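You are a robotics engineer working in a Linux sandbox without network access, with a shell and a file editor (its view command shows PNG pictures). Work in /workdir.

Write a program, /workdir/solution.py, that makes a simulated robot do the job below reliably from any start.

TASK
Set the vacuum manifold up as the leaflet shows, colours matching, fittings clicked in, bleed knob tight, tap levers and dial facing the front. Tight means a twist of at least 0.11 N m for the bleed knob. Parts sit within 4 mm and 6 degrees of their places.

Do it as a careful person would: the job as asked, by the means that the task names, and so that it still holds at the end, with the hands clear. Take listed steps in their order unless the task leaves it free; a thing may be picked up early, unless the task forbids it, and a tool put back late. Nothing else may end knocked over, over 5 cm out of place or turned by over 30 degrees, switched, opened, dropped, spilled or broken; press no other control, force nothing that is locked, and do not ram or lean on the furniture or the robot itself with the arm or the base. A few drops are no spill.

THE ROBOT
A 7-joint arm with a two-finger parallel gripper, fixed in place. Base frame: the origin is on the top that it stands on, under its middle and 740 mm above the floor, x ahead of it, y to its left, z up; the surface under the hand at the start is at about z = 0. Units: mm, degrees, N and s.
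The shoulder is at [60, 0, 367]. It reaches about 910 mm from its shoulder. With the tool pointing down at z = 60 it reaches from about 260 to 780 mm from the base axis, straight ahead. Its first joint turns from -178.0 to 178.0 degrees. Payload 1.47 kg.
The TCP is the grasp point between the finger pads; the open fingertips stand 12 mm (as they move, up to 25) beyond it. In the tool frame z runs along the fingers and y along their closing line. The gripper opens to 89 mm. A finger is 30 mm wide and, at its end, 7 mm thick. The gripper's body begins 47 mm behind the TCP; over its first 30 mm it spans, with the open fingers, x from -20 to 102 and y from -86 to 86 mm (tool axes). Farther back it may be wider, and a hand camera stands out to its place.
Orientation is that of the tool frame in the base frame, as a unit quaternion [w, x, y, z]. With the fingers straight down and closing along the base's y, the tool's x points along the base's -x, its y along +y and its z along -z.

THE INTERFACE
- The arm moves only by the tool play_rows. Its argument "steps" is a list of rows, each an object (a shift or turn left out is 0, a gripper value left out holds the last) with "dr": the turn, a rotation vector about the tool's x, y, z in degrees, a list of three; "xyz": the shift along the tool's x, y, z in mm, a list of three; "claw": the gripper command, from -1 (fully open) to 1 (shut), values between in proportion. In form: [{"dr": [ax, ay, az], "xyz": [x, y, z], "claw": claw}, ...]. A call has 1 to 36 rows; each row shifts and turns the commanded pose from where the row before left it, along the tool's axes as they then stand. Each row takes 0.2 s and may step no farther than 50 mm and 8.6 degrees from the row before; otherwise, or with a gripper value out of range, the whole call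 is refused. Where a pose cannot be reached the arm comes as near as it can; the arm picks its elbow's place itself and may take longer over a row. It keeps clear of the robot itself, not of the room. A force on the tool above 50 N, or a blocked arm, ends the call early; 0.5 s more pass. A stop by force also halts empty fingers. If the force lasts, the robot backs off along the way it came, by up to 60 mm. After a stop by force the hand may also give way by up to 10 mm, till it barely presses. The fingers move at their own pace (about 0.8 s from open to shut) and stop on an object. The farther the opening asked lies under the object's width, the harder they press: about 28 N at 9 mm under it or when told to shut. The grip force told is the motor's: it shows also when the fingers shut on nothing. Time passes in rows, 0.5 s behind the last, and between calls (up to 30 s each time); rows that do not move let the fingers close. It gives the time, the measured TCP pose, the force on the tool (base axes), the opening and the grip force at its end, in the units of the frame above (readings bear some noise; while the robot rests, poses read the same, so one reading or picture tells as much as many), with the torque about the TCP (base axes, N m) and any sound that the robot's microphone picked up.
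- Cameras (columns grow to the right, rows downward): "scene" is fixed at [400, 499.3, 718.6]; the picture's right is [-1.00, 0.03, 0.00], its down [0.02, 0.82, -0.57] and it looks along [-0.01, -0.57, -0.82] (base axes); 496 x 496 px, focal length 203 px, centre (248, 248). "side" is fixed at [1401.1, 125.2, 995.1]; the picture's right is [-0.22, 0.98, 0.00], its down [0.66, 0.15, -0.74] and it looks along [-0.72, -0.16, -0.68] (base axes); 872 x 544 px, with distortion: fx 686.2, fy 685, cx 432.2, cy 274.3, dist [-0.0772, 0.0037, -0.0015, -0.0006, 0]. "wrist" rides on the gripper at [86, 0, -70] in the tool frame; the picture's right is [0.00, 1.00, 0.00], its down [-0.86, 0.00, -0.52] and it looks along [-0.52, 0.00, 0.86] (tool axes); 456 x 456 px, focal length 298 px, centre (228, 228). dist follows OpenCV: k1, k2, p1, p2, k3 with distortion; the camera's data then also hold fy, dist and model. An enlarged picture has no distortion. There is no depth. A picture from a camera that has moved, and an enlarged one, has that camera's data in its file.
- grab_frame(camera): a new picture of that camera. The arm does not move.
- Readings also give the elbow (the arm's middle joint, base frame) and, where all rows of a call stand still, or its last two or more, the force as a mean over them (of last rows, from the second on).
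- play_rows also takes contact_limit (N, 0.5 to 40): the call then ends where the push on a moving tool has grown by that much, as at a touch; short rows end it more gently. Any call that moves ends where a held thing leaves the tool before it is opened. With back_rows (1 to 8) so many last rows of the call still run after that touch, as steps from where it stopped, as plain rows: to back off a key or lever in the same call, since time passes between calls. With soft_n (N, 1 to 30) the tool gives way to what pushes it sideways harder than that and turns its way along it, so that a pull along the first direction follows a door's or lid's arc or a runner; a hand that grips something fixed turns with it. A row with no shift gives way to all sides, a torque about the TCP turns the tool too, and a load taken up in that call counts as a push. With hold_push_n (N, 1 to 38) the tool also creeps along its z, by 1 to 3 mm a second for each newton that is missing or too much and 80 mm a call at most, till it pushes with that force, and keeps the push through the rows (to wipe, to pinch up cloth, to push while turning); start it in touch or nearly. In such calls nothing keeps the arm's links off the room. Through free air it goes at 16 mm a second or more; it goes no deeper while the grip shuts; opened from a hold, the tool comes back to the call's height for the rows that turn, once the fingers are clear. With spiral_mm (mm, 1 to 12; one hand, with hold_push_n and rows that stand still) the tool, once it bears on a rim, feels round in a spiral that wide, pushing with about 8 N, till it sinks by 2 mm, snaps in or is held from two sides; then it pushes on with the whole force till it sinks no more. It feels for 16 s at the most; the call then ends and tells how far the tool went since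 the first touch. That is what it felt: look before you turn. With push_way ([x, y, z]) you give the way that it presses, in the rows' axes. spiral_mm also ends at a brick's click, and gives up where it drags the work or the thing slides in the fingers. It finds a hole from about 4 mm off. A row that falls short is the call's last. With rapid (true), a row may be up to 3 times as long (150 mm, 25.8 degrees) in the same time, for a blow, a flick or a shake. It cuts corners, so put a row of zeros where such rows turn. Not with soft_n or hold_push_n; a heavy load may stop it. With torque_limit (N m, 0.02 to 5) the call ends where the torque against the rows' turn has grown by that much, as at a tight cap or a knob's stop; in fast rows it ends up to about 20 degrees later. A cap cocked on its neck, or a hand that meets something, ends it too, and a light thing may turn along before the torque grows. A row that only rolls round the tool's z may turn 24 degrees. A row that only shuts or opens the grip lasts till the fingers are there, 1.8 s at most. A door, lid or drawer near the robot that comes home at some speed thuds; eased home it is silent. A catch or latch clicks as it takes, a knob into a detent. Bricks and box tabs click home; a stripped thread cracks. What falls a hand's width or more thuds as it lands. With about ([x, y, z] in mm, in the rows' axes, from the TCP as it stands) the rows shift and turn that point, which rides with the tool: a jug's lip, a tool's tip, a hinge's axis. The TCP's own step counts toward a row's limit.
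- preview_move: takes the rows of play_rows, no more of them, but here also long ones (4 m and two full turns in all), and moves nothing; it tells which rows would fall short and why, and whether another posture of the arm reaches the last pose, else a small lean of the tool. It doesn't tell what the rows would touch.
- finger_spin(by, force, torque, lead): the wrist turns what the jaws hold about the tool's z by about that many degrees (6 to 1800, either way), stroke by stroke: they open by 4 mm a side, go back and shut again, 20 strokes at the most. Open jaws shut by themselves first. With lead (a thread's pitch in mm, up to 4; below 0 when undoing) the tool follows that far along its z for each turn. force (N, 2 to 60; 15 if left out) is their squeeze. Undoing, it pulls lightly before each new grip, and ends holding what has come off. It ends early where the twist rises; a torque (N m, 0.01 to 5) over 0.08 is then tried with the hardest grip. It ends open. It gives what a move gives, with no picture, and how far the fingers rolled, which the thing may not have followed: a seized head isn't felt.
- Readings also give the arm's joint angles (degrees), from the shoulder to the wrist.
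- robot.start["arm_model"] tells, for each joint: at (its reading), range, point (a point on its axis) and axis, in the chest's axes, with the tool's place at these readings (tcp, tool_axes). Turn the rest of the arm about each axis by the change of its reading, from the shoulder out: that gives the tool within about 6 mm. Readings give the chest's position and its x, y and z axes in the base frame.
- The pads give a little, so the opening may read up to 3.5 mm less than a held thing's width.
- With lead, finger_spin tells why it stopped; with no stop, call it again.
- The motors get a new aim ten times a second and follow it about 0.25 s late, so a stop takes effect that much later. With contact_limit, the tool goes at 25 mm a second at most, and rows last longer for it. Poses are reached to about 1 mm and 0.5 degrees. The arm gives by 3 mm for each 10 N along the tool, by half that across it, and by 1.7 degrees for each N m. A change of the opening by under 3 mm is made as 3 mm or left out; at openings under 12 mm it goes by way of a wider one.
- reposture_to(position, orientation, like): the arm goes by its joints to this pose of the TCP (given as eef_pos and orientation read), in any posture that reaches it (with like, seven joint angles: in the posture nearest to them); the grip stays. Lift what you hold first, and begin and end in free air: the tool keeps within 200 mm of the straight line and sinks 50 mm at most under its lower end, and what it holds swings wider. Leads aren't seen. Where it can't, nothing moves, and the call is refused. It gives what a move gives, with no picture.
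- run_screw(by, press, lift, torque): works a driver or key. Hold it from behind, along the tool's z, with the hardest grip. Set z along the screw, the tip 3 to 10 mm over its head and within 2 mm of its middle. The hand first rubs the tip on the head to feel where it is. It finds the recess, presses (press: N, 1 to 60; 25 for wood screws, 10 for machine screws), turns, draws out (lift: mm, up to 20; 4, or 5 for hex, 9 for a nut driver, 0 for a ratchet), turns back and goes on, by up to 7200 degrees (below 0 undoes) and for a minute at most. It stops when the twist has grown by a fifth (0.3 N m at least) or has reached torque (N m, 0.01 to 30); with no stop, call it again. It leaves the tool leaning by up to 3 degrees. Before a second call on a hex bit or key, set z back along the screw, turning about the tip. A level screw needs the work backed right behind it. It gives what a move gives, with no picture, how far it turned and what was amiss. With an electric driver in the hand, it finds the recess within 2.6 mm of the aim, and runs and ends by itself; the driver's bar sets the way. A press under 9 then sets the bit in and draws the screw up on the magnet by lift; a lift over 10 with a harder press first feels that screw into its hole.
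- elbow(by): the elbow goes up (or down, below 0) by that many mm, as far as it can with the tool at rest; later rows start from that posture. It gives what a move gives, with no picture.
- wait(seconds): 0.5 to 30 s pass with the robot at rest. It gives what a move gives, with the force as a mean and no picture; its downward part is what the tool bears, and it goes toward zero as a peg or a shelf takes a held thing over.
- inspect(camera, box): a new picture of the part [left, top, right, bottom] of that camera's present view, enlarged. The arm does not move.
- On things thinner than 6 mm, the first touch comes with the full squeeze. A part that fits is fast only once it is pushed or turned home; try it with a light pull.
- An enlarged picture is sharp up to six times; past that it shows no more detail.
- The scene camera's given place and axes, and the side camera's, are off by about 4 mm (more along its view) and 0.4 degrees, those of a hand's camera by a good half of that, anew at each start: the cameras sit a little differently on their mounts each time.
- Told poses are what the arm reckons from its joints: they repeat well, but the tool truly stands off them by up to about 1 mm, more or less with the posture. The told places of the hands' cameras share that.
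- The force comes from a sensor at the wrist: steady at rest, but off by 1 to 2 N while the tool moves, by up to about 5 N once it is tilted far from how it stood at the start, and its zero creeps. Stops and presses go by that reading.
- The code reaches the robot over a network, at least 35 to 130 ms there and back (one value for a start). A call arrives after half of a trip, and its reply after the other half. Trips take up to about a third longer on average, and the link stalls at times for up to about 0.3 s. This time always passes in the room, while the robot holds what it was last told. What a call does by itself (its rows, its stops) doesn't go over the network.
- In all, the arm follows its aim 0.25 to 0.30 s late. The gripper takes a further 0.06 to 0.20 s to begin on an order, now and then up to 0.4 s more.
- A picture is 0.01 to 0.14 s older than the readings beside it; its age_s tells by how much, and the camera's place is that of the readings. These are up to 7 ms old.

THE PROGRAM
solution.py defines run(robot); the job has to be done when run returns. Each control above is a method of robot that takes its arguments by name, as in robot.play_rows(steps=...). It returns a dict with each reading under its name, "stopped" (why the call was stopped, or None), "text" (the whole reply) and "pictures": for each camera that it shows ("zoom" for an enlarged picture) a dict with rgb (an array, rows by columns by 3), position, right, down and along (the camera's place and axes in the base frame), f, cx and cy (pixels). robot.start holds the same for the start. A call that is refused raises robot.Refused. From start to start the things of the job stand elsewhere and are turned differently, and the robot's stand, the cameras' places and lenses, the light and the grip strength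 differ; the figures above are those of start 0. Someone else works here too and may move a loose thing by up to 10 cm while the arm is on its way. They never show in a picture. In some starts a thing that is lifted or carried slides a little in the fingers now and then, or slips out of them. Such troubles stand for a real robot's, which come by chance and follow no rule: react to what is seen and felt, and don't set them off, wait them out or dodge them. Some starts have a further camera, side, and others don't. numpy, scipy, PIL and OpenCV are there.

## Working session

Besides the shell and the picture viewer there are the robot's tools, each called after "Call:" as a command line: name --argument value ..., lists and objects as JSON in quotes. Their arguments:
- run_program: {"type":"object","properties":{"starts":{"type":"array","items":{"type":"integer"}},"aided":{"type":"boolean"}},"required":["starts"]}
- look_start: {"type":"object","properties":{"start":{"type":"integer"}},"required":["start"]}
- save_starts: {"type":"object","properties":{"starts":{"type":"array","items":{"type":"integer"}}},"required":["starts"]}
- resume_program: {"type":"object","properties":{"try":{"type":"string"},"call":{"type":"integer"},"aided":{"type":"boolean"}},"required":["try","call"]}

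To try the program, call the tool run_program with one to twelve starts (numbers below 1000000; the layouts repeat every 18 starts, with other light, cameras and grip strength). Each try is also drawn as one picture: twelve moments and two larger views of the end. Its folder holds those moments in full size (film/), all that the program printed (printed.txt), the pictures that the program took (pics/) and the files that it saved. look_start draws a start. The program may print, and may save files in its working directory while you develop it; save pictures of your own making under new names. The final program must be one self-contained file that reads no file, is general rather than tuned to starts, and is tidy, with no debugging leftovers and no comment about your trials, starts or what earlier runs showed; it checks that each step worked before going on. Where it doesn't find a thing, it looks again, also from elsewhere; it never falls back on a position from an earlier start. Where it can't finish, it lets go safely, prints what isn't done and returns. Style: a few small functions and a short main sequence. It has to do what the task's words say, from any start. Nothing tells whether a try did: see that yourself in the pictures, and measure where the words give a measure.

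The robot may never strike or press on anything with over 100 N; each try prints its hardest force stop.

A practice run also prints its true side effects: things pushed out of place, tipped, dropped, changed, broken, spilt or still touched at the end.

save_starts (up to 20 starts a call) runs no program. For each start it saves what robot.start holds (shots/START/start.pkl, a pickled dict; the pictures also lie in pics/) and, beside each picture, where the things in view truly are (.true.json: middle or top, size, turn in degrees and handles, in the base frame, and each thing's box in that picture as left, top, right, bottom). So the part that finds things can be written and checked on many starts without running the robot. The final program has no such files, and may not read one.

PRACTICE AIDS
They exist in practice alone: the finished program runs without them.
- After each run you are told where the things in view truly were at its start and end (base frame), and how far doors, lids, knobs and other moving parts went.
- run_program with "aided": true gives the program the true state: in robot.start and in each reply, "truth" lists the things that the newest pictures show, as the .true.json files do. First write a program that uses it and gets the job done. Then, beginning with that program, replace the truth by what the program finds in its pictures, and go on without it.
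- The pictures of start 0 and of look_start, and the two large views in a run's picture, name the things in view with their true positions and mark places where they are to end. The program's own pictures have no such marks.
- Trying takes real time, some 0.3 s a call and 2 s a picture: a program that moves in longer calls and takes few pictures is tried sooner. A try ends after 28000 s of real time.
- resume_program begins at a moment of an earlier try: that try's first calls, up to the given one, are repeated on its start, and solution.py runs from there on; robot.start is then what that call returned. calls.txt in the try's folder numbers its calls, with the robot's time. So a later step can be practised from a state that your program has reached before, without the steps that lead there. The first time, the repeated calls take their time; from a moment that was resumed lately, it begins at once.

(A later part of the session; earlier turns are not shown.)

```bash
cd /workdir; cat src/f_station.py src/g_plan.py
```

```text
# ---------------------------------------------------------------- the station as seen

FRAME = 456
SURE = 0.5


class Station:
    """The arm, its camera, what is known of the things, and the part that the hand holds."""

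    def __init__(self, robot):
        self.arm = Arm(robot)
        self.lens, self.tint = CAMERA.copy(), None
        self.focal = robot.start["pictures"]["wrist"]["f"]
        self.manifold, self.leaflet = Thing("manifold"), Thing("leaflet")
        self.parts = [Thing("carrier"), *(Thing("vial", c) for c in COLOURS), Thing("lid"), Thing("knob"),
                      Thing("nipple"), Thing("gauge"), *(Thing(k, c) for k in ("tap", "cartridge") for c in COLOURS)]
        stand, plate = Thing("stand", pose=np.eye(4)), Thing("plate", pose=np.eye(4))
        self.things = [stand, self.manifold, self.leaflet, *self.parts, plate]
        self.held = self.grasp = self.taken_from = self.clutter = None
        self.tried, self.dice = [], np.random.default_rng(0)

    def part(self, kind, colour=""):
        return next(part for part in self.parts if part.kind == kind and part.colour in ("", colour))

    def known(self, *without):
        return [thing for thing in self.things if thing.pose is not None and thing not in (*without, self.held)]

    def room(self, *without):
        return Room(self.arm, self.known(*without))

    def cluttered_room(self, *without):
        return Room(self.arm, self.known(*without), self.clutter.points(), self.tried)

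    def check_hold(self):
        """Makes sure that the held part is still between the fingers, and notes where that is."""
        if abs(self.arm.width - self.grasp.width + 1) > 3.5:
            part, self.held = self.held, None
            part.pose = shift((self.arm.pose[:3, 3] - part.middle()) * (1, 1, 0)) @ part.set_on(0).pose
            raise Setback(f"the fingers are {self.arm.width} mm apart and do not hold the {part}")
        self.held.pose = self.arm.pose @ inv(self.grasp.tool)

    def load(self, sways=(0,)):
        """The held part's points in the tool frame, with these turns on the pads."""
        points = apply(inv(self.grasp.tool), CLOUDS[self.held.kind][::5]) if self.held else np.zeros((1, 3))
        return np.concatenate([apply(about((0, 0, 13), turn(Y, angle)), points) for angle in sways])

    def travel(self, goal, above=0):
        """Takes the hand to a pose, or to so much above it, over everything and then straight down."""
        near, goal = self.arm.posture(goal), raised(goal, above)
        up, over = self.room().route(goal, self.arm.width, self.load((0, 12, -12)), near)
        if up[2, 3] > self.arm.pose[2, 3] + 1:
            self.arm.move(up)
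        self.arm.sweep(over)
        if self.arm.pose[2, 3] > goal[2, 3] + 3:
            self.arm.move(goal)

    def photograph(self, *boxes):
        """One view from an enlarged picture of a box, or from those of the four quarters of the frame."""
        self.arm.call("wait", seconds=0.5)
        shots = [self.arm.robot.inspect(camera="wrist", box=[int(b) for b in box])["pictures"]["zoom"] for box in boxes]
        if self.tint is None:
            self.tint = bench_tint(shots[0]["rgb"])
        tint = np.array((-0.12, -0.15)) if self.tint is None else self.tint
        tiles = [levelled(shot["rgb"], tint) for shot in shots]
        rgb = tiles[0] if len(tiles) == 1 else np.vstack([np.hstack(tiles[:2]), np.hstack(tiles[2:])])
        shot = shots[0]
        tool = frame(np.transpose([shot["right"], shot["down"], shot["along"]]), shot["position"]) @ inv(CAMERA)
        self.arm.align(tool)
        return View(rgb, shot["f"], (shot["cx"], shot["cy"]), tool, self.lens, self.arm.width, tint)

    def wide_view(self):
        half = FRAME // 2
        return self.photograph(*[(x, y, x + half, y + half) for y in (0, half) for x in (0, half)])

    def close_view(self, points, margin=10):
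        """A view enlarged so that it just shows these points and so many mm around them."""
        local = apply(inv(self.arm.pose @ self.lens), np.reshape(points, (-1, 3)))
        pixels = np.clip(FRAME / 2 + self.focal * local[:, :2] / np.maximum(local[:, 2:], 20), 0, FRAME)
        size = int(np.clip(np.ptp(pixels, axis=0).max() + 2 * margin * self.focal / local[:, 2].mean(), 76, FRAME))
        corner = np.clip((pixels.min(0) + pixels.max(0) - size) / 2, 0, FRAME - size).astype(int)
        return self.photograph((*corner, *(corner + size)))

    def aim_camera(self, point, distance, slant=0, toward=0, yaws=range(0, 360, 30)):
        """Points the camera at a point, from above or slanted toward a heading, by the shortest move."""
        room, options = self.room(), []
        for yaw in yaws:
            camera = (shift(point) @ turn(turn(Z, toward)[:3, 1], slant) @ turn(Z, yaw) @ turn(X, 180)
                      @ shift(0, 0, -distance) @ turn(X, -8))
            pose = camera @ inv(self.lens)
            joints = room.posture(pose)
            if joints is not None and room.passes(joints, self.arm.width, self.load()):
                options.append((np.abs(joints - self.arm.joints) @ (1, 1, 1, 1, 1, 1, 0.4) + abs(joints[4]), pose))
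        for _, pose in sorted(options, key=lambda option: option[0]):
            with suppress(Setback):
                self.travel(pose)
                return True
        return False

    def find_manifold(self):
        self.arm.open_to(FULLY_OPEN)
        start = heading(self.arm.pose[:3, 3] - self.arm.shoulder)
        for offset, radius in itertools.product((0, 45, -45, 90, -90), (480, 600)):
            spot = self.arm.shoulder * (1, 1, 0) + radius * turn(Z, start + offset)[:3, 0]
            if self.aim_camera(spot, 600, yaws=[start + offset - 90]):
                for score, found in sightings(self.manifold, [self.wide_view()], []):
                    if score > SURE:
                        self.manifold.pose = found.pose
                        self.leaflet.pose = found.pose @ shift(0, 135, 0)
                        return
        raise Setback("the manifold is nowhere to be seen")

    def calibrate(self):
        """Fits the camera's place on the hand to the fingers, and its aim to the manifold seen from several sides."""
        view = self.wide_view()
        view.hidden[:] = 0
        fit(Thing("fingers", pose=view.tool), [view], (0.01,) * 6, reaches=(6, 4, 2, 1, 0.6, 0.6),
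            lens=self.lens, lens_leeway=(2, 2, 4, 0.01, 0.01, 0.3))
        bar = apply(self.manifold.pose, (0, BAR_Y, BAR_TOP))
        front = heading(-self.manifold.pose[:3, 1])
        out = heading(bar - self.arm.shoulder) - 90
        views = []
        for yaw, distance, slant in ((0, 420, 0), (-130, 230, 10), (-60, 330, 15), (50, 230, 10), (130, 330, 15)):
            if self.aim_camera(bar, distance, slant, front, [out + yaw]):
                views.append(self.close_view(apply(self.manifold.pose, [(-130, -86, 0), (130, -86, 0)]), 25))
        lens = self.lens.copy()
        found = fit(fit_lengthwise(self.manifold, views), views, reaches=(8, 5, 3, 2, 1.5, 1, 1), lens=lens,
                    lens_leeway=(0.02, 0.02, 0.05, 0.1, 0.1, 0.03))
        if len(views) < 3 or likeness_in(found, views) < SURE:
            raise Setback("the manifold is not where it seemed to be")
        self.manifold.pose, self.lens = found.pose, lens

    def belongs(self, thing):
        """Whether a thing lies at this station; the bench goes on to others with parts of their own."""
        x, y, _ = apply(inv(self.manifold.pose), thing.middle())
        return (-460 if thing.kind in LARGE or thing.handled else -340) < x < 580 and -420 < y < 340

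    def identify(self, parts, views):
        """Looks for these parts in the pictures, giving each patch to the likeliest; returns those found."""
        placed = []
        for group in ([p for p in parts if p.kind in (*LARGE, "cartridge")], parts):
            others = [thing for thing in self.known() if thing not in parts or thing in placed]
            rivals = [thing for thing in others if thing in self.parts and thing.kind not in LARGE]
            for score, found, part in ranked((*sighting, part) for part in group if part not in placed
                                             for sighting in sightings(part, views, others, self.belongs)):
                if score > SURE and part not in placed and not any(overlap(found, other) for other in placed + rivals):
                    part.pose = found.pose
                    placed.append(part)
                    note_score(part, score)
        return placed

    def survey(self):
        """Looks the station over from above."""
        spots = ((-250, -40), (-30, -170), (190, -170), (370, -40), (200, 60), (-20, 60))
        return [self.wide_view() for x, y in spots if self.aim_camera(apply(self.manifold.pose, (x, y, 0)), 430)]

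    def look_over(self, point, radius, headings=(0, 180, 270, 90, 315, 225, 45, 135), slant=17):
        """Two slanted views of a spot, from sides where nothing stands in the way."""
        room, views, used = self.room(), [], []
        for toward in np.add(headings, heading(self.manifold.pose[:3, 0])):
            sight = point + np.outer(np.arange(80, 200, 5), turn(turn(Z, toward)[:3, 1], slant)[:3, 2])
            if (len(views) < 2 and all(abs(wrap(toward - other)) > 80 for other in used)
                    and room.distance(sight, 12) >= 12 and self.aim_camera(point, 160 + radius, slant, toward)):
                views.append(self.close_view(point, radius))
                used.append(toward)
        if not views and self.aim_camera(point, 200 + radius):
            views.append(self.close_view(point, radius))
        return views

    def examine(self, part):
        """Finds just how a loose part lies, near where it is thought to be; returns the views of it, if it is there."""
        for _ in range(3 if part.pose is not None else 0):
            before = part.middle()
            views = self.look_over(before, 160 if part.kind in LARGE else 105)
            if not self.identify([part], views):
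                break
            if np.linalg.norm(part.middle() - before) < 25:
                part.pose = right_way_round(part, views)
                self.clutter.update(views, self.known())
                return views
        return []

    def search(self, part):
        """Looks for a part all over the station, starting where it was last; returns the views of it.

        The viewpoints differ each time, since a vial does not show its label from straight above.
        """
        spots = list(apply(self.manifold.pose, [(*self.dice.uniform(-70, 70, 2) + (x, y), 0)
                                                for x in range(-280, 500, 180) for y in (-200, 50)]))
        if part.pose is not None:
            last = part.middle()
            spots.sort(key=lambda spot: np.linalg.norm(spot - last))
            spots.insert(0, last + 60 * turn(Z, self.dice.uniform(0, 360))[:3, 0])
        for spot in spots:
            part.pose = None
            if self.aim_camera(spot, 420 if part.kind in LARGE else 340) and self.identify([part], [self.wide_view()]):
                if views := self.examine(part):
                    return views
        part.pose = None
        raise Setback(f"the {part} is nowhere to be seen")

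    def take_stock(self):
        """Finds the manifold, the leaflet, the parts and whatever else is in the way."""
        self.find_manifold()
        self.calibrate()
        views = self.survey()
        self.leaflet.pose = fit(self.leaflet, views, (40, 30, 0.05, 0.02, 0.02, 5),
                                reaches=(70, 50, 30, 20, 10, 5, 2)).pose
        self.identify(self.parts, views)
        self.clutter = Clutter(self.manifold.pose)
        self.clutter.update(views, self.known())
        note_stock(self, views)
        for part in self.parts:
            if part.pose is None:
                with suppress(Setback):
                    self.search(part)
        return True

# ---------------------------------------------------------------- choosing grasps

# Where a part may be held: a cost, the spot between the pads, the width there, and the closing line (None: any).
HOLDS = {
    "carrier": [(0, (0, 0, 64), 16, None)],
    "lid": [*((abs(x) / 25, (x, 0, 28.5), 58, Y) for x in (0, 25, -25, 45, -45, 60, -60)),
            *((6, (x, 0, 40), 13.5, X) for x in (36, -36))],
    "vial": [(0, (0, 0, 52), 18.6, None), (0.5, (0, 0, 36), 18.6, None), (2, (0, 0, 30), 61, Z)],
    "knob": [(0, (0, 0, 23), 27.6, None), (3, (0, 0, 17), 27.6, None)],
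    "nipple": [(0, (0, 0, 22), 16, None), (0, (0, 0, 39.5), 9, None), (0.5, (0, 0, 42), 9, None),
               (2, (0, 0, 23), 47, Z)],
    "gauge": [(0, (0, 0, 42), 40, X), *((1, (0, 0, 40), 40, turn(Y, angle)[:3, 0]) for angle in (30, -30)),
              (2, (0, 0, 30), 61, Z), (0, (0, 0, 44), 22, Y)],
    "tap": [(-1, (0, -4.7, 16), 22, Y), (0, (0, -4.7, 20), 22, Y), (2, (0, 0, 29), 12.6, None),
            (2, (0, -8, 17), 14.6, X), (2, (0, 0, 17.3), 35.5, Z), (2.5, (0, 0, 32), 12.6, None),
            (4, (0, -18.3, 16), 14.6, X)],
    "cartridge": [*((cost, (0, 0, z), 17.4, None) for cost, z in ((0, 50), (0, 38), (1, 58), (1.5, 24))),
                  (2, (0, 0, 36.5), 74, Z), (4, (0, 0, 71), 22, None)],
}
TILTS = (0, 8, 15, 30, 38, 45, 52, 60)
# How a part may be put down on the bench.
ASIDE = {"carrier": standing(0), "lid": standing(0), "vial": standing(0), "knob": [lying(3.1, lean=54), lying(13.4)],
         "nipple": [lying(8)], "gauge": [lying(11, -90)], "cartridge": [lying(8.8)],
         "tap": [lying(6.3, spin) for spin in (0, 90, 180)]}
RISES = (0, 8, 18, 35, 60)
# How far each finger may stand off a part that it goes past, with a cost.
TAKING = (0, 7), (0.5, 4), (1.5, 2.5)
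SWIVELLING = (0, 22), (0.3, 16), (0.8, 11), (1.5, 7)
LEAVING = (0, 5), (0.3, 3)
NO_WAY = (np.inf, None, None)


@dataclass
class Grasp:
    """The tool's pose on a part, the width held, and the openings to take and to leave it with.

    The fingers swivel the part by an angle about a spot as they shut; first is the tool's pose before any slip.
    """
    tool: np.ndarray
    width: float
    wide: float = 0
    leave: float = 0
    swivel: np.ndarray = None
    first: np.ndarray = None

    def settled(self, thing):
        """The pose that the fingers give a thing as they shut on it."""
        return thing.pose if self.swivel is None else thing.pose @ self.swivel


def slant(pose):
    return angle_between(pose[:3, 2], -Z)


def closing_lines(line, up):
    """The directions in which the fingers may close for a hold, on a thing that rests with this side up."""
    if line is None and abs(up[2]) > 0.98:
        lines = [turn(Z, angle)[:3, 0] for angle in range(0, 180, 15)]
    elif line is None:
        lines = [apply(turn(Z, lean), unit(np.cross(Z, up))) for lean in (0, 10, -10, 18, -18)]
    else:
        lines = [apply(turn(up, skew), line) for skew in ((0, 8, -8) if line is Z else (0,)) if abs(line @ up) < 0.3]
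    return lines + [-y for y in lines]


def grasps(thing, holds=None):
    """The ways to hold a thing as it rests now, with a cost for holding it by the pads' edge or with a slanted hand."""
    up, floor = thing.pose[2, :3], thing.level() + 1.3
    for cost, spot, width, line in holds or HOLDS[thing.kind]:
        for y, tilt in itertools.product(closing_lines(line, up), {*TILTS, *(-tilt for tilt in TILTS)}):
            z = turn(y, tilt)[:3, :3] @ unit(y * (y @ up) - up)
            asides = (0, 6, 10, 12) if abs(tilt) > 20 else (0,) if up[2] > 0.98 else (0, 4, -4, 10, -10)
            for aside in np.copysign(1, tilt) * np.array(asides):
                tips = frame(np.c_[np.cross(y, z), y, z], spot) @ shift(aside, 0, -fingertip(width))
                deepest = (min(hand_floor(thing.pose @ tips, width + more) for more in (0, 6)) - floor) / -(z @ up)
                for depth in {min(11, deepest), min(6, deepest)}:
                    tool = tips @ shift(0, 0, depth)
                    if depth > 2.5 and hand_gap(tool, width, CLOUDS[thing.kind], 1) > -0.5:
                        yield (cost + (tilt / 45) ** 2 + 3 * abs(y @ up) + (11 - depth) / 6 + abs(aside) / 20,
                               Grasp(tool, width))


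def swivelling_grasps(room, thing):
    """The ways to meet a round thing on its side askew, for where the hand has no room or reach to meet it square."""
    for hold in HOLDS[thing.kind][:2] if thing.kind in ROUND and abs(thing.pose[2, 2]) < 0.3 else ():
        square = list(grasps(thing, [hold]))
        for angle in (20, -20, 35, -35, 50, -50):
            swivel = about(hold[1], turn(thing.pose[2, :3], angle))
            more = 2 + abs(angle) / 20 + 3 * (room.distance(thing.at(thing.pose @ swivel).cloud(), 2.5) < 2.5)
            yield from ((cost + more, replace(grasp, swivel=swivel)) for cost, grasp in square)


def clearance(room, thing, grasp, spares):
    """The cost of going down onto a thing or up from it, and the opening that goes past everything best."""
    pose, options = grasp.settled(thing) @ grasp.tool, [NO_WAY[:2]]
    shut = room.gap(pose, grasp.width) * (hand_floor(pose, grasp.width) > 0.8)
    for cost, spare in spares:
        opening = min(grasp.width + 2 * spare, FULLY_OPEN)
        gap = shut * (hand_floor(pose, opening) > 0.8)
        for between in np.arange(grasp.width + 15, opening, 15) if gap > 0.5 else ():
            gap = min(gap, room.gap(pose, between))
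        for rise in RISES:
            if gap > 0.5:
                gap = min(gap, room.gap(raised(pose, rise), opening))
                gap *= hand_gap(inv(thing.pose) @ raised(pose, rise), opening, CLOUDS[thing.kind], 1) > 0.5
        if gap > 0.5:
            options.append((cost + 3 / gap - 0.5, opening))
        if gap == shut:
            break
    return min(options)


def access(room, thing, grasp, spares):
    """The cost of having the hand on a thing, for want of room or of reach, and the opening to come or go with."""
    pose = grasp.settled(thing) @ grasp.tool
    key = spares, grasp.width, np.int32(np.round(pose * (20, 20, 20, 1))).tobytes()
    if key not in room.costs:
        cost, opening = clearance(room, thing, grasp, spares)
        joints = room.posture(pose) if opening else None
        if joints is None or any(room.posture(raised(pose, rise), joints) is None for rise in (112, 55)):
            room.costs[key] = NO_WAY[:2]
        else:
            failures = sum(np.abs(untwist(inv(pose) @ failed)).max() < 20 for failed in room.tried)
            strain = np.array([joints[4] / 120, min(joints[5] - 30, 0) / 40, joints[6] / 400])
            room.costs[key] = cost + 3 * failures + strain @ strain, opening
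    return room.costs[key]


def slant_costs(places, grasp):
    """The places' own costs, plus one for the slant at which the hand would stand there."""
    tools = np.array([pose for _, pose in places]) @ grasp.tool
    slants = np.degrees(np.arccos(np.clip(-tools[:, 2, 2], -1, 1)))
    possible = (slants < 64) & (np.abs(tools[:, 2, 1]) < 0.35)
    return np.where(possible, [cost for cost, _ in places] + (slants / 45) ** 2, np.inf)


def best_place(room, thing, grasp, places, most=12):
    """The cheapest of the places (cost, pose) to leave a held thing at: its cost, the opening there, and its pose."""
    costs, best, grasp = slant_costs(places, grasp), NO_WAY, replace(grasp, swivel=None)
    for k in np.argsort(costs):
        if costs[k] + 0.25 < min(most, best[0]):
            cost, opening = access(room, thing.at(places[k][1]), grasp, LEAVING)
            if costs[k] + cost < min(most, best[0]):
                best = costs[k] + cost, opening, places[k][1]
    return best


def plan_transfer(room, thing, choice, places, most=12):
    """The cheapest way to take a thing to one of the places with one of the grasps: its cost, grasp and place."""
    best = NO_WAY
    for least, cost, grasp in sorted(((cost + slant_costs(places, grasp).min(), cost, grasp)
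                                      for cost, grasp in choice), key=lambda option: option[0]):
        if least + 0.25 < min(most, best[0]):
            taking, wide = access(room, thing, grasp, TAKING if grasp.swivel is None else SWIVELLING)
            leaving, leave, place = best_place(room, thing, grasp, places, min(most, best[0]) - cost - taking)
            if leave:
                best = cost + taking + leaving, replace(grasp, wide=wide, leave=leave), place
    return best


def free_spots(room, manifold, size):
    """Places on the bench, apart from each other, with the most room around them and in the easiest reach."""
    spots = apply(manifold.pose, [(x, y, 0) for x in range(-300, 440, 15) for y in range(-280, 110, 15)])
    space = cKDTree(room.points[room.points[:, 2] < 120, :2]).query(spots[:, :2])[0] - size
    merit = np.minimum(space, 70) - np.abs(np.linalg.norm(spots[:, :2] - room.arm.shoulder[:2], axis=1) - 470) / 5
    merit[space < 0] = -np.inf
    while np.isfinite(merit.max()):
        spot = spots[merit.argmax()]
        merit[np.linalg.norm(spots - spot, axis=1) < 70] = -np.inf
        yield spot


def squared(thing):
    """The thing as the shutting fingers will set it: a tap on its side rolls till its lever is upright or level."""
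    up = thing.pose[2, :3]
    if thing.kind != "tap" or abs(up[2]) > 0.9:
        return thing
    return thing.at(thing.pose @ turn(Z, (heading(up) + 45) % 90 - 45))


def stops(room, manifold, thing, places):
    """The poses on the bench from which a thing could be taken to one of the places, each with the cost of that.

    A thing that rests on its head is first let down on its side, or a tap on its lever and foot, anywhere.
    """
    spots, is_tap = list(itertools.islice(free_spots(room, manifold, 30), 4)), thing.kind == "tap"
    upturned = thing.pose[2, 2] < (-0.3 if is_tap else -0.9)
    for rest in [lying(24), lying(24, 180)] + [lying(1.7, -90, 46)] * is_tap if upturned else ASIDE[thing.kind]:
        onward = sorted(((cost + best_place(room, thing, grasp, places)[0], grasp)
                         for cost, grasp in grasps(thing.at(rest)) if cost < 4 - 3.8 * rest[2, 2] and not upturned),
                        key=lambda option: option[0])
        for spot, yaw in itertools.product(spots, range(0, 360, 30)):
            moved, least = thing.at(turn(Z, yaw) @ rest), 0 if upturned else 12
            moved.pose = shift((spot - moved.middle()) * (1, 1, 0)) @ moved.pose
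            for cost, grasp in onward if room.distance(moved.cloud(), 12) >= 12 else ():
                if cost + 0.5 < least:
                    least = min(least, cost + access(room, moved, grasp, TAKING)[0])
            if least < 12:
                yield least, moved.pose


def plan_detour(room, manifold, thing, places, most):
    """The cheapest way to put a thing down somewhere from where it can then be taken to one of the places."""
    options, choice = list(stops(room, manifold, thing, places)), [*grasps(thing), *swivelling_grasps(room, thing)]
    return plan_transfer(room, thing, choice, options, most) if options else NO_WAY
```

```bash
cd /workdir; cat src/h_seats.py src/i_steps.py
```

```text
# ---------------------------------------------------------------- where the parts belong

# For each kind: what takes it, the height of its foot there when it is home, and how far the foot is then sunk in.
SEATS = {
    "carrier": ("manifold", TANK_FLOOR, TANK_RIM - TANK_FLOOR),
    "vial": ("carrier", 4, 28),
    "lid": ("manifold", TANK_RIM - 21, 21),
    "knob": ("manifold", BAR_TOP - 7, 7),
    "nipple": ("manifold", BAR_TOP - 12, 12),
    "gauge": ("manifold", BAR_TOP - 11, 11),
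    "tap": ("lid", 43 - 8, 8),
    "cartridge": ("tap", 35 - 8, 8),
}
DROP_IN = ("carrier", "vial", "lid")
# The parts that have to face the front: how far down the fingertips go to turn them, and the width there.
FLATS = {"gauge": ((0, 0, 50), 22), "tap": ((0, -4.7, 12), 22)}


def host(station, part):
    kind = SEATS[part.kind][0]
    return station.manifold if kind == "manifold" else station.part(kind, part.colour)


def seat(station, part):
    """The part's pose when it is home."""
    base = host(station, part)
    x, y = (BAR_X[part.kind], BAR_Y) if part.kind in BAR_X else (0, 0)
    if part.kind in ("vial", "tap"):
        x = PORT_X[part.colour]
    pose = base.pose if base is station.manifold or base.done else seat(station, base)
    return pose @ shift(x, y, SEATS[part.kind][1])


def places(station, part):
    """The poses in which to put the part in, with a cost where it would have to be turned afterwards."""
    angles = {"lid": [0], "carrier": [0, 180]}.get(part.kind, range(0, 360, 15))
    return [(5 * (angle != 0 and part.kind in FLATS), seat(station, part) @ turn(Z, angle)) for angle in angles]


def offset(station, part):
    """How far the part is from its seat: along x, y and z, and about them."""
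    return untwist(inv(seat(station, part)) @ part.pose)


def azimuth(station, part):
    return heading((inv(seat(station, part)) @ part.pose)[:3, 0])


def in_hole(station, part):
    return part.pose is not None and (np.abs(offset(station, part)[:3]) < (5, 5, 9)).all()


def move_with_fittings(station, thing, pose):
    for part in station.parts:
        if host(station, part) is thing and in_hole(station, part):
            move_with_fittings(station, part, pose @ inv(thing.pose) @ part.pose)
    thing.pose = pose


def follow_manifold(station):
    """Looks for the manifold around its last place."""
    manifold = station.manifold
    if station.aim_camera(apply(manifold.pose, (0, BAR_Y, 0)), 520):
        for score, found in sightings(manifold, [station.wide_view()], [])[:1]:
            if score > SURE:
                move_with_fittings(station, manifold, found.pose)


def sight_hole(station, part):
    """Measures where the part's hole is now: the lid and the carrier have play, and the manifold stands loose."""
    base = station.part("lid") if part.kind == "cartridge" else host(station, part)
    hole = apply(seat(station, part), (0, 0, SEATS[part.kind][2]))
    if part.kind in LARGE:
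        hole = apply(base.pose, (0, BAR_Y, BAR_TOP))
    station.arm.open_to(FULLY_OPEN)
    views = station.look_over(hole, 85, (0, 180, 270, 90), 10)
    found = fit_lengthwise(base, views, (3, 3, 0.05, 0.02, 0.02, 1)) if views else base
    note_host(station, base, found, views)
    if likeness_in(found, views) < 0.35:
        follow_manifold(station)
        raise Setback(f"the {base} is not where it was")
    move_with_fittings(station, base, found.pose)


def look_at_seat(station, part):
    """Looks for the part in its hole, and notes just how it stands; returns the views of it, if it is there."""
    home = part.at(seat(station, part))
    station.arm.open_to(FULLY_OPEN)
    sides = ((0, 180, 270, 90), 10) if part.kind in DROP_IN else ((225, 315, 270, 180, 0), 40)
    views = station.look_over(home.middle(), 140 if part.kind in LARGE else 60, *sides)
    for view in views:
        view.colour_blind = part.kind not in DROP_IN
    start = raised(home.pose, 3 * (not part.done and part.kind not in DROP_IN))
    if in_hole(station, part):
        start = start @ turn(Z, azimuth(station, part))
    lean = 0.3 if part.kind in LARGE else 3
    leeway = (4, 4, 3, lean, lean, 2 if part.kind in LARGE else 8 if part.kind in FLATS else 0.1)
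    options = []
    for angle in range(0, 360, 20 if part.kind in FLATS else 360) if views else ():
        found = fit(part.at(start @ turn(Z, angle)), views, leeway)
        merit = likeness_in(found, views) * sum(edge_support(found, view, 0.2) for view in views)
        options.append((merit * (1.1 if abs(wrap(angle)) < 30 else 1), found))
    for _, found in ranked(options)[:1]:
        note_seen(station, part, found, views)
        if likeness_in(found, views) > (0.4 if part.kind == "carrier" else 0.48):
            part.pose = right_way_round(found, views)
            return views
    return []

# ---------------------------------------------------------------- taking and leaving

def hover(station, part, grasp):
    station.arm.open_to(grasp.wide)
    pose = grasp.settled(part) @ grasp.tool
    station.travel(pose, max(50, 95 - hand_floor(pose, grasp.wide)))


def grip(station, part, grasp):
    """Goes down onto a part from just above it and shuts the fingers on it."""
    arm, pose = station.arm, part.pose @ grasp.tool
    arm.move(raised(pose, 12), 10, contact_limit=8)
    arm.move(pose, 3, contact_limit=8)
    arm.open_to(0)
    if abs(arm.width - grasp.width + 1) > 3.5:
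        arm.open_to(grasp.wide)
        raise Setback(f"the fingers did not shut on the {part} as they should")
    grasp.tool = grasp.first = grasp.tool @ twist(untwist(inv(pose) @ arm.pose) * (1, 0, 1, 0, 1, 0))
    station.held, station.grasp, station.taken_from, part.handled = part, grasp, part.pose, True


def pick(station, part, grasp, views):
    """Takes a loose part and lifts it till it is free to go."""
    arm = station.arm
    hover(station, part, grasp)
    view = station.close_view(part.cloud())
    found = resting_fit(part, views + [view], (3, 1.5, 0.8))
    note_hover(station, found, view)
    if likeness_in(found, [view]) < 0.4 and view.shows(found.cloud()).mean() > 0.5:
        raise Setback(f"the {part} has moved")
    part.pose, grasp.swivel = grasp.settled(squared(found)), None
    grip(station, part, grasp)
    arm.move(raised(arm.pose, 15), 5)
    way = (station.cluttered_room().way_out(arm.width, station.load()) - arm.pose)[:3, 3]
    if way.any():
        arm.move(shift(way) @ arm.pose, 5, contact_limit=8)
        station.taken_from = shift(way) @ station.taken_from


def has_slid(station):
    """Sees how the part sits in the fingers now, and tells whether that has changed much."""
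    station.check_hold()
    grasp, view = station.grasp, station.close_view(station.held.cloud())
    before = station.held.at(view.tool @ inv(grasp.tool))
    found = fit_in_hand(before, view)
    note_grasp(station, view, before, found)
    grasp.tool = inv(found.pose) @ view.tool
    return np.abs(untwist(inv(before.pose) @ found.pose)).max() > 2


def bring_over(station, place, height):
    """Brings the held part well above a place, and tells whether it is still held as it was."""
    station.travel(place @ station.grasp.tool, max(height + 30, 110 - place[2, 3]))
    return not has_slid(station)


def release(station):
    arm = station.arm
    arm.open_to(station.grasp.leave)
    station.held = None
    arm.move(raised(arm.pose, 20), 5)
    arm.move(raised(arm.pose, 40))


def put_down(station, place):
    """Puts the held part down on the bench."""
    arm, grasp, pose = station.arm, station.grasp, station.arm.pose
    if np.linalg.norm((pose - place @ grasp.tool)[:2, 3]) > 3 or pose[2, 3] > (place @ grasp.tool)[2, 3] + 20:
        bring_over(station, place, 20)
        fits = access(station.cluttered_room(), station.held.at(place), grasp, LEAVING)[1]
        pose = place @ (grasp.tool if fits else grasp.first)
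        station.travel(pose, 110)
        arm.move(raised(pose, 30), 15)
    arm.slide(raised(arm.pose, (place @ grasp.first - arm.pose)[2, 3] - 8), 3, contact_limit=4)
    station.check_hold()
    release(station)


def back_off(station):
    """After a setback: puts a part that is still held back where it came from, and lifts the hand clear."""
    arm = station.arm
    with suppress(*SETBACKS):
        if station.held:
            station.check_hold()
            station.grasp.leave = station.grasp.wide
            if arm.pose[2, 3] > (station.taken_from @ station.grasp.first)[2, 3] + 20:
                arm.slide(raised(arm.pose, 25), 4, contact_limit=10)
            put_down(station, station.taken_from)
    with suppress(*SETBACKS):
        if station.held:
            arm.slide(raised(arm.pose, -hand_floor(arm.pose, arm.width)), 4, contact_limit=4)
            station.held.pose = arm.pose @ inv(station.grasp.tool)
            release(station)
    with suppress(*SETBACKS):
        arm.move(raised(arm.pose, np.clip(110 - hand_floor(arm.pose, arm.width), 40, 110)), 10)
        arm.open_to(FULLY_OPEN)


# ---------------------------------------------------------------- putting in

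def carry(station, place):
    """Brings the held part over its hole. If it slides in the fingers, the hand may have to stand another way there."""
    part, grasp = station.held, station.grasp
    for _ in range(4):
        if bring_over(station, place, SEATS[part.kind][2]):
            return place
        _, leave, place = best_place(station.cluttered_room(), part, grasp, places(station, part))
        if place is None:
            break
        grasp.leave = leave
    raise Setback(f"the {part} has slid too far in the fingers")


def lower(station, place):
    """Lowers the held part till it touches something, and returns its height above the place."""
    arm = station.arm
    station.check_hold()
    height = station.held.pose[2, 3] - place[2, 3]
    if arm.slide(raised(arm.pose, -height - 7), 2 + max(height, 0) // 12, contact_limit=4):
        raise Setback(f"there is nothing under the {station.held}")
    station.check_hold()
    note(station, place, "down")
    return station.held.pose[2, 3] - place[2, 3]


def lift_out(station, place, height):
    """Lifts the held part till its foot is so high over its hole. Tells whether it came, rather than holding on."""
    arm = station.arm
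    rise = (place @ station.grasp.tool - arm.pose)[2, 3] + SEATS[station.held.kind][2] + height
    return rise <= 0 or arm.slide(raised(arm.pose, rise), 3, contact_limit=7)


def enters(station, place, aside):
    """Lowers the held part so much beside the place, and tells whether it has gone into its hole."""
    arm, kind = station.arm, station.held.kind
    if not lift_out(station, place, 5):
        lower(station, place)
        return True
    arm.move(shift(aside) @ raised(place @ station.grasp.tool, SEATS[kind][2] + 5), 5, contact_limit=7)
    left = lower(station, place)
    if kind == "cartridge":
        return arm.press(19, 3.3) > 2.2 and arm.pushed > 7
    enough = min(0.55 * SEATS[kind][2], 8)
    for snag in (2.5, enough, enough):
        if kind == "knob" or left < snag or arm.rub() < 1:
            break
        left = lower(station, place)
    return kind == "knob" or left < enough


def centre(station):
    """Slides the carrier to the middle of its play in the tank, by itself or by the vial that is held in it."""
    arm, part = station.arm, station.held
    goal = apply(station.manifold.pose, (PORT_X.get(part.colour, 0), 0, 0))
    for _ in range(2):
        arm.slide(shift((goal - part.pose[:3, 3]) * (1, 1, 0)) @ arm.pose, 1, contact_limit=3)
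        station.check_hold()
        note(station, shift(goal), "centred")


def insert(station, place):
    """Puts the held part into its hole, trying round about if it lands on the rim."""
    arm, part = station.arm, station.held
    place = carry(station, place)
    note_state(station, f"{part} over")
    arm.heard.clear()
    for number in range(11):
        if enters(station, place, 1.1 * number ** 0.5 * turn(Z, 137.5 * number)[:3, 0]) or arm.clicked():
            break
        if (number % 4 == 1 or part.kind == "cartridge") and lift_out(station, place, 10):
            place = carry(station, place)
    else:
        raise Setback(f"the {part} does not go in")
    if part.kind in ("carrier", "vial"):
        centre(station)
    release(station)
    facing = np.abs(untwist(inv(seat(station, part)) @ place)).max() < 1 and slant(place @ station.grasp.tool) < 12
    part.pose = place if part.kind in FLATS else seat(station, part)
    part.square = part.kind not in FLATS or (facing and station.grasp.width == FLATS[part.kind][1])
    part.done = part.kind in DROP_IN or arm.clicked()


def plan(station, part, aside):
    """The grasp with which to move a part, where to, and whether that is its hole rather than a stop on the way."""
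    room, goals = station.cluttered_room(part), places(station, part)
    cost, grasp, place = NO_WAY if aside else plan_transfer(room, part, grasps(part), goals)
    if cost > 5.5 + 5 * (part.kind in FLATS) and part.detours < 3:
        _, way_round, stop = plan_detour(room, station.manifold, part, goals, min(cost + 2, 22))
        if way_round:
            return way_round, stop, False
    return grasp, place, True


def make_room(station, part):
    """Moves the loose part that lies nearest to this one out of the way."""
    tree = cKDTree(part.cloud())
    near = [(-tree.query(other.cloud())[0].min() - 25 * other.detours, other) for other in station.known(part)
            if other in station.parts and not in_hole(station, other)]
    if not near or ranked(near)[0][0] < -70:
        raise Setback(f"the fingers cannot get at the {part}")
    other = ranked(near)[0][1]
    other.detours += 1
    bring(station, other, aside=True)


def bring(station, part, aside=False):
    """Takes a loose part to its hole, or else to where it can be gripped better."""
    if not aside:
        sight_hole(station, part)
    views = station.examine(part) or look_at_seat(station, part) or station.search(part)
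    part.done, part.square = False, part.kind not in FLATS
    if in_hole(station, part):
        return
    part.pose = squared(part).pose
    grasp, place, direct = plan(station, part, aside)
    if grasp is None:
        return None if aside else make_room(station, part)
    note_plan(station, part, grasp, place, direct)
    station.tried += [grasp.settled(part) @ grasp.tool, place @ grasp.tool]
    pick(station, part, grasp, views)
    if direct:
        insert(station, place)
    else:
        put_down(station, place)
        part.detours += 1
    del station.tried[-2:]


# ---------------------------------------------------------------- making fast

def from_above(station, part, tip, opening, yaws, turns=(0,)):
    """The tool's best pose on a part in its hole, pointing down with its tip at a spot, with room for some turns."""
    room, options = station.room(part), []
    for yaw in yaws:
        tool = shift(tip) @ turn(Z, yaw) @ turn(Y, 180) @ shift(0, 0, -fingertip(opening))
        poses = [part.pose @ turn(Z, angle) @ tool for angle in turns]
        first = room.posture(poses[0])
        if first is not None and room.posture(poses[-1], first) is not None:
            gap = min(room.gap(pose, opening, 10) for pose in poses)
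            if gap > 0.5:
                options.append((gap - abs(first[6] - station.arm.joints[6]) / 200, tool))
    if not options:
        raise Setback(f"the fingers cannot get at the {part}")
    return ranked(options)[0][1]


def turn_to_front(station, part):
    """Grips a fitting that stands in its hole by its flat faces, and turns it. Tells whether it went along."""
    arm, (tip, width), askew = station.arm, FLATS[part.kind], azimuth(station, part)
    back, seen = np.clip(-askew, -100, 100), apply(part.pose, tip)
    part.pose = seat(station, part) @ shift(0, 0, 1.5 * (not part.done)) @ turn(Z, askew)
    goal = part.pose @ turn(Z, back)
    tool = from_above(station, part, tip, width + 10, (0, 180), np.linspace(0, back, 13))
    grasp = Grasp(tool, width, width + 16, width + 10)
    part.pose = shift((seen - apply(part.pose, tip)) * (0.5, 0.5, 0)) @ part.pose
    hover(station, part, grasp)
    grip(station, part, grasp)
    station.held = None
    turned = all(arm.slide(goal @ tool, contact_limit=15, torque_limit=0.5) for _ in range(2))
    note(station, goal, "turned")
    release(station)
    part.pose, part.square = goal, turned and back == -askew
    return turned


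def push_home(station, part):
    """Presses a part into its hole with the shut fingertips, no harder than it takes to click, and sets it upright."""
    arm, points = station.arm, CLOUDS[part.kind]
    top = points[np.linalg.norm(points[:, :2], axis=1) < 10, 2].max()
    lean = part.pose[:3, 2] * (top, top, 0) * (part.kind == "cartridge")
    part.pose = seat(station, part) @ turn(Z, azimuth(station, part))
    pose = shift(lean) @ part.pose @ from_above(station, part, (0, 0, top), 0, range(0, 360, 30))
    arm.open_to(0)
    station.travel(pose, 60)
    arm.move(raised(pose, 14), 10, contact_limit=6)
    arm.heard.clear()
    if arm.slide(raised(pose, -6), 2, contact_limit=4) or arm.pose[2, 3] > pose[2, 3] + 9:
        part.pose = None
        raise Setback(f"the {part} does not stand in its hole")
    height = (arm.pose - pose)[2, 3]
    height -= arm.press(8 if part.kind in DROP_IN else 39, aside=-lean)
    part.done = arm.clicked() or height < 2
    note_pushed(station, height, lean)
    arm.move(raised(arm.pose, 50), 10)


def tighten(station, knob):
    """Screws the knob in by short strokes, for which the hand has room beside the tank, till it twice resists.

    If it never does and can be lifted, it has missed its thread and is put in again.
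    """
    arm, resisted = station.arm, 0
    knob.pose = seat(station, knob)
    grasp = Grasp(from_above(station, knob, (0, 0, 18), 42, (90, 270), (-20, 20)), 27.6, 42, 42)
    pose = knob.pose @ grasp.tool
    hover(station, knob, grasp)
    arm.move(raised(pose, 4), 6, contact_limit=8)
    for stroke in range(64):
        arm.move(raised(pose, max(4 - stroke / 9, 0)) @ turn(Z, -20), contact_limit=10)
        arm.call("finger_spin", by=40, force=15, torque=0.15, lead=1)
        resisted = resisted + 1 if "torque asked for" in arm.text else 0
        if resisted == 2:
            note(station, None, f"tight after {stroke}")
            knob.done = True
            arm.move(pose, contact_limit=10)
            arm.move(raised(pose, 70), 10)
            return
    knob.pose = raised(knob.pose, 6)
    grip(station, knob, grasp)
    if arm.slide(raised(arm.pose, 10), 2, contact_limit=6):
        insert(station, seat(station, knob))
    else:
        release(station)
    raise Setback("the knob is not tight yet")


# ---------------------------------------------------------------- the job

def advance(station, part):
    """Does the next thing that the part needs. Tells whether it is finished, or fast and not to be forced."""
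    if not in_hole(station, part):
        bring(station, part)
    elif part.kind == "vial":
        return True
    elif not look_at_seat(station, part):
        part.pose = None
        raise Setback(f"the {part} is not seen in its hole")
    elif part.kind in FLATS and (not part.square or abs(azimuth(station, part)) > (7 if part.done else 5)):
        return not turn_to_front(station, part) and part.done
    elif not part.done or offset(station, part)[2] > 3.5:
        (tighten if part.kind == "knob" else push_home)(station, part)
    else:
        part.pose = seat(station, part) @ twist(offset(station, part) * (1, 1, 0, 0, 0, 1) * (part.kind in LARGE))
        return True
    return False


def persist(station, step, *arguments, tries=20):
    """Repeats a step till it tells that it is finished, backing off after each setback, unless one keeps recurring."""
    setbacks = []
    for _ in range(tries):
        try:
            if step(station, *arguments):
                return True
        except SETBACKS as setback:
            print(f"Setback: {setback}.")
            back_off(station)
            setbacks.append(str(setback))
            if setbacks.count(str(setback)) > 6:
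                break
    return False


def run(robot):
    station = Station(robot)
    to_do = list(station.parts)
    if persist(station, Station.take_stock, tries=3):
        while to_do and persist(station, advance, to_do[0]):
            to_do.pop(0)
    back_off(station)
    to_do += [f"turning the {part} to the front" for part in station.parts if part.done and not part.square]
    print("Not done: " + ", ".join(map(str, to_do)) if to_do else "The manifold is set up.")
```

```bash
cd /workdir; ls runs | tail -15; sed -n 1425,1456p runs/054_start92/calls.txt | cut -c1-420; cat runs/054_start92/printed.txt | head -30
```

```text
053_start88
053_start89
053_start91
054_start102
054_start105
054_start108
054_start87
054_start92
054_start93
054_start94
054_start95
054_start96
054_start97
054_start98
054_start99
1425 2345.2 s play_rows
1426 2347.2 s play_rows
1427 2348.8 s reposture_to
1428 2350.4 s reposture_to
1429 2351.9 s reposture_to
1430 2353.0 s wait
1431 2353.2 s inspect
1432 2355.8 s play_rows
1433 2357.1 s play_rows
1434 2357.9 s play_rows
1435 2358.8 s play_rows
1436 2359.6 s play_rows
1437 2360.4 s play_rows
1438 2361.3 s play_rows
1439 2362.8 s play_rows
1440 2364.0 s play_rows
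1441 2365.7 s play_rows
1442 2366.7 s play_rows
1443 2368.3 s play_rows
1444 2370.0 s play_rows
1445 2371.7 s reposture_to
1446 2373.4 s reposture_to
1447 2375.1 s reposture_to
1448 2376.8 s reposture_to
1449 2377.7 s play_rows
1450 2378.8 s wait
1451 2378.9 s inspect
1452 2381.0 s reposture_to
1453 2382.7 s reposture_to
1454 2384.5 s reposture_to
1455 2386.2 s reposture_to
1456 2388.1 s reposture_to
Setback: the hand was held up (stopped in row 1: the held thing left the tool; the commanded pose is now the measured one).
Setback: the hand was held up (stopped in row 4: the held thing left the tool; the commanded pose is now the measured one).
Setback: the green cartridge is not seen in its hole.
Setback: the lid is not where it was.
Setback: the hand was held up (stopped in row 6: the force on the tool changed by as much as was asked; the commanded pose now lies on the row's line, as far along as the tool got).
Setback: the hand was held up (stopped in row 5: the force on the tool changed by as much as was asked; the commanded pose now lies on the row's line, as far along as the tool got).
Setback: the hand was held up (stopped in row 5: the force on the tool changed by as much as was asked; the commanded pose now lies on the row's line, as far along as the tool got).
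Setback: the hand was held up (stopped in row 6: the force on the tool changed by as much as was asked; the commanded pose now lies on the row's line, as far along as the tool got).
Setback: the hand was held up (stopped in row 6: the force on the tool changed by as much as was asked; the commanded pose now lies on the row's line, as far along as the tool got).
Setback: the hand was held up (stopped in row 5: the force on the tool changed by as much as was asked; the commanded pose now lies on the row's line, as far along as the tool got).
Setback: the hand was held up (stopped in row 6: the force on the tool changed by as much as was asked; the commanded pose now lies on the row's line, as far along as the tool got).
Setback: the hand was held up (stopped in row 6: the force on the tool changed by as much as was asked; the commanded pose now lies on the row's line, as far along as the tool got).
Setback: the hand was held up (stopped in row 5: the force on the tool changed by as much as was asked; the commanded pose now lies on the row's line, as far along as the tool got).
Setback: the hand was held up (stopped in row 6: the force on the tool changed by as much as was asked; the commanded pose now lies on the row's line, as far along as the tool got).
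Setback: the hand was held up (stopped in row 6: the force on the tool changed by as much as was asked; the commanded pose now lies on the row's line, as far along as the tool got).
Not done: green cartridge, blue cartridge
```

```bash
cd /workdir; cat dev/build.sh dev/final.sh dev/sub.py dev/recal.py dev/strip.py; head -40 dev/kview.py; cat /tmp/a92.py; ls dev
```

```text
#!/bin/bash
# usage: build.sh [extra dev files...]
cd /workdir; python3 - "$@" <<'P'
import sys,glob
fs=sorted(glob.glob('src/*.py'))+sys.argv[1:]
open('solution.py','w').write('\n\n\n'.join(open(f).read().strip('\n') for f in fs)+'\n')
P
python3 -c "import ast;ast.parse(open('/workdir/solution.py').read())" && wc -l solution.py
#!/bin/bash
# builds the clean solution.py: src without the note*() hook lines
cd /workdir; python3 - <<'P'
import glob,re,ast
s='\n\n\n'.join(open(f).read().strip('\n') for f in sorted(glob.glob('src/*.py')))+'\n'
s=re.sub(r'(?m)^ +note(_\w+)?\(.*\n','',s)
ast.parse(s); open('solution.py','w').write(s)
P
wc -l solution.py; grep -n "note[_(]" solution.py
def sub(f,a,b,n=1):
    f='/workdir/src/'+f if '/' not in f else f
    s=open(f).read(); assert a in s,(f,a); open(f,'w').write(s.replace(a,b,n))
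from PIL import Image
import os
def raw(run,name):
    d=json.load(open(f'/workdir/runs/{run}/pics/{name}.json')); d['rgb']=np.array(Image.open(f'/workdir/runs/{run}/pics/{name}.png').convert('RGB')); return d
def recal(run,wide0,wide1,close):
    "lens, tint, manifold pose from a clean run's first pictures"
    tint=bench_tint(raw(run,f'{wide0:03d}_zoom')['rgb']); lens=CAMERA.copy()
    W=lambda n: mk([raw(run,f'{n+k:03d}_zoom') for k in range(4)],tint,lens)
    man=sightings(Thing('manifold'),[W(wide0)],[])[0][1]
    view=W(wide1); view.hidden[:]=0
    fit(Thing("fingers", pose=view.tool), [view], (0.01,) * 6, reaches=(6, 4, 2, 1, 0.6, 0.6), lens=lens, lens_leeway=(2, 2, 4, 0.01, 0.01, 0.3))
    views=[pic(run,f'{n:03d}_zoom',lens,tint) for n in close]
    man=fit(fit_lengthwise(man, views), views, reaches=(8, 5, 3, 2, 1.5, 1, 1), lens=lens, lens_leeway=(0.02, 0.02, 0.05, 0.1, 0.1, 0.03))
    print('lens',untwist(inv(CAMERA)@lens),'manifold',man.pose[:3,3],likeness_in(man,views)); return lens,tint,man.pose
"strip.py run from to [size] : montage of a run's pictures taken at calls from..to"
import sys,glob,os
from PIL import Image, ImageDraw
def shots_of(run):
    calls=[int(l.split()[0]) for l in open(f'/workdir/runs/{run}/calls.txt') if 'inspect' in l]
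    pics=sorted((os.path.basename(p)[:-4] for p in glob.glob(f'/workdir/runs/{run}/pics/*zoom.png')),key=lambda s:int(s.split('_')[0]))
    return dict(zip(calls[-len(pics):],pics))
if __name__=='__main__':
    run,a,b=sys.argv[1],int(sys.argv[2]),int(sys.argv[3]); k=int((sys.argv+[260])[4]); n=1560//k
    L=[(c,p) for c,p in shots_of(run).items() if a<=c<=b]
    m=Image.new('RGB',(n*k,-(-len(L)//n)*k))
    for i,(c,p) in enumerate(L):
        im=Image.open(f'/workdir/runs/{run}/pics/{p}.png').convert('RGB').resize((k,k)); ImageDraw.Draw(im).text((4,4),f'#{c} {p}',fill='yellow'); m.paste(im,(k*(i%n),k*(i//n)))
    m.save('/tmp/m2.png'); print(len(L))
exec(open('/workdir/dev/tv.py').read())
def K(f):
    d=pickle.load(open(f,'rb')); vs=[unpack(p,d['lens'],d['tint']) for p in d['views']]; return d,vs,Thing(d['kind'],d['colour'],d['pose'])
if __name__=='__main__':
    ims=[]
    for f in sys.argv[2:]:
        d,vs,t=K(f)
        for v in vs:
            im=overlay(v,[t]); im=cv2.resize(im,(456,456),interpolation=cv2.INTER_AREA); cv2.putText(im,f.split('start')[1][:-4],(30,12),0,.45,(255,255,0),1); ims.append(im)
    mont(ims,'/tmp/m.png',int(sys.argv[1]),None if int(sys.argv[1])<4 else 380)
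__name__='x'
exec(open('/workdir/dev/kview.py').read().split("if __name__")[0]); exec(open('/workdir/dev/recal.py').read()); exec(open('/workdir/dev/strip.py').read().split("if __name__")[0])
def auto(run):
    S=shots_of(run); c=sorted(S); quads=[a for a in c if all(a+k in S for k in range(4))]
    singles=[a for a in c if a-1 not in S and a+1 not in S]; first=singles[0]; q=[a for a in quads if a<first]; end=min(a for a in quads if a>first)
    N=lambda a:int(S[a].split('_')[0])
    return S,*recal(run,N(q[-2]),N(q[-1]),[N(a) for a in singles if a<end])
if len(sys.argv)>1:
  run='054_start92'; S,lens,tint,man=auto(run)
  for n in (1366,1431):
    v=pic(run,S[n],lens,tint,17); print(n,'tool in manifold frame\n',(inv(man)@v.tool).round(2)[:3],'slant',slant(v.tool))
  for n in (1357,1421):
    v=pic(run,S[n],lens,tint,30); print(n,'slant',slant(v.tool))
base.py
build.sh
bundle.py
drop.py
far.py
final.sh
final_A.py
final_B.py
final_C.py
full.py
give.py
hooks.py
kview.py
lib.py
lint.py
log.sh
margin.py
mont.py
near.py
off.py
planall.py
probes.py
reach.py
recal.py
routes.py
scene.py
slipdata.py
src_045
src_A
src_B
src_ctx9
state.sh
strip.py
sub.py
surv.py
survey.py
truth.json
tv.py
why.py
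```

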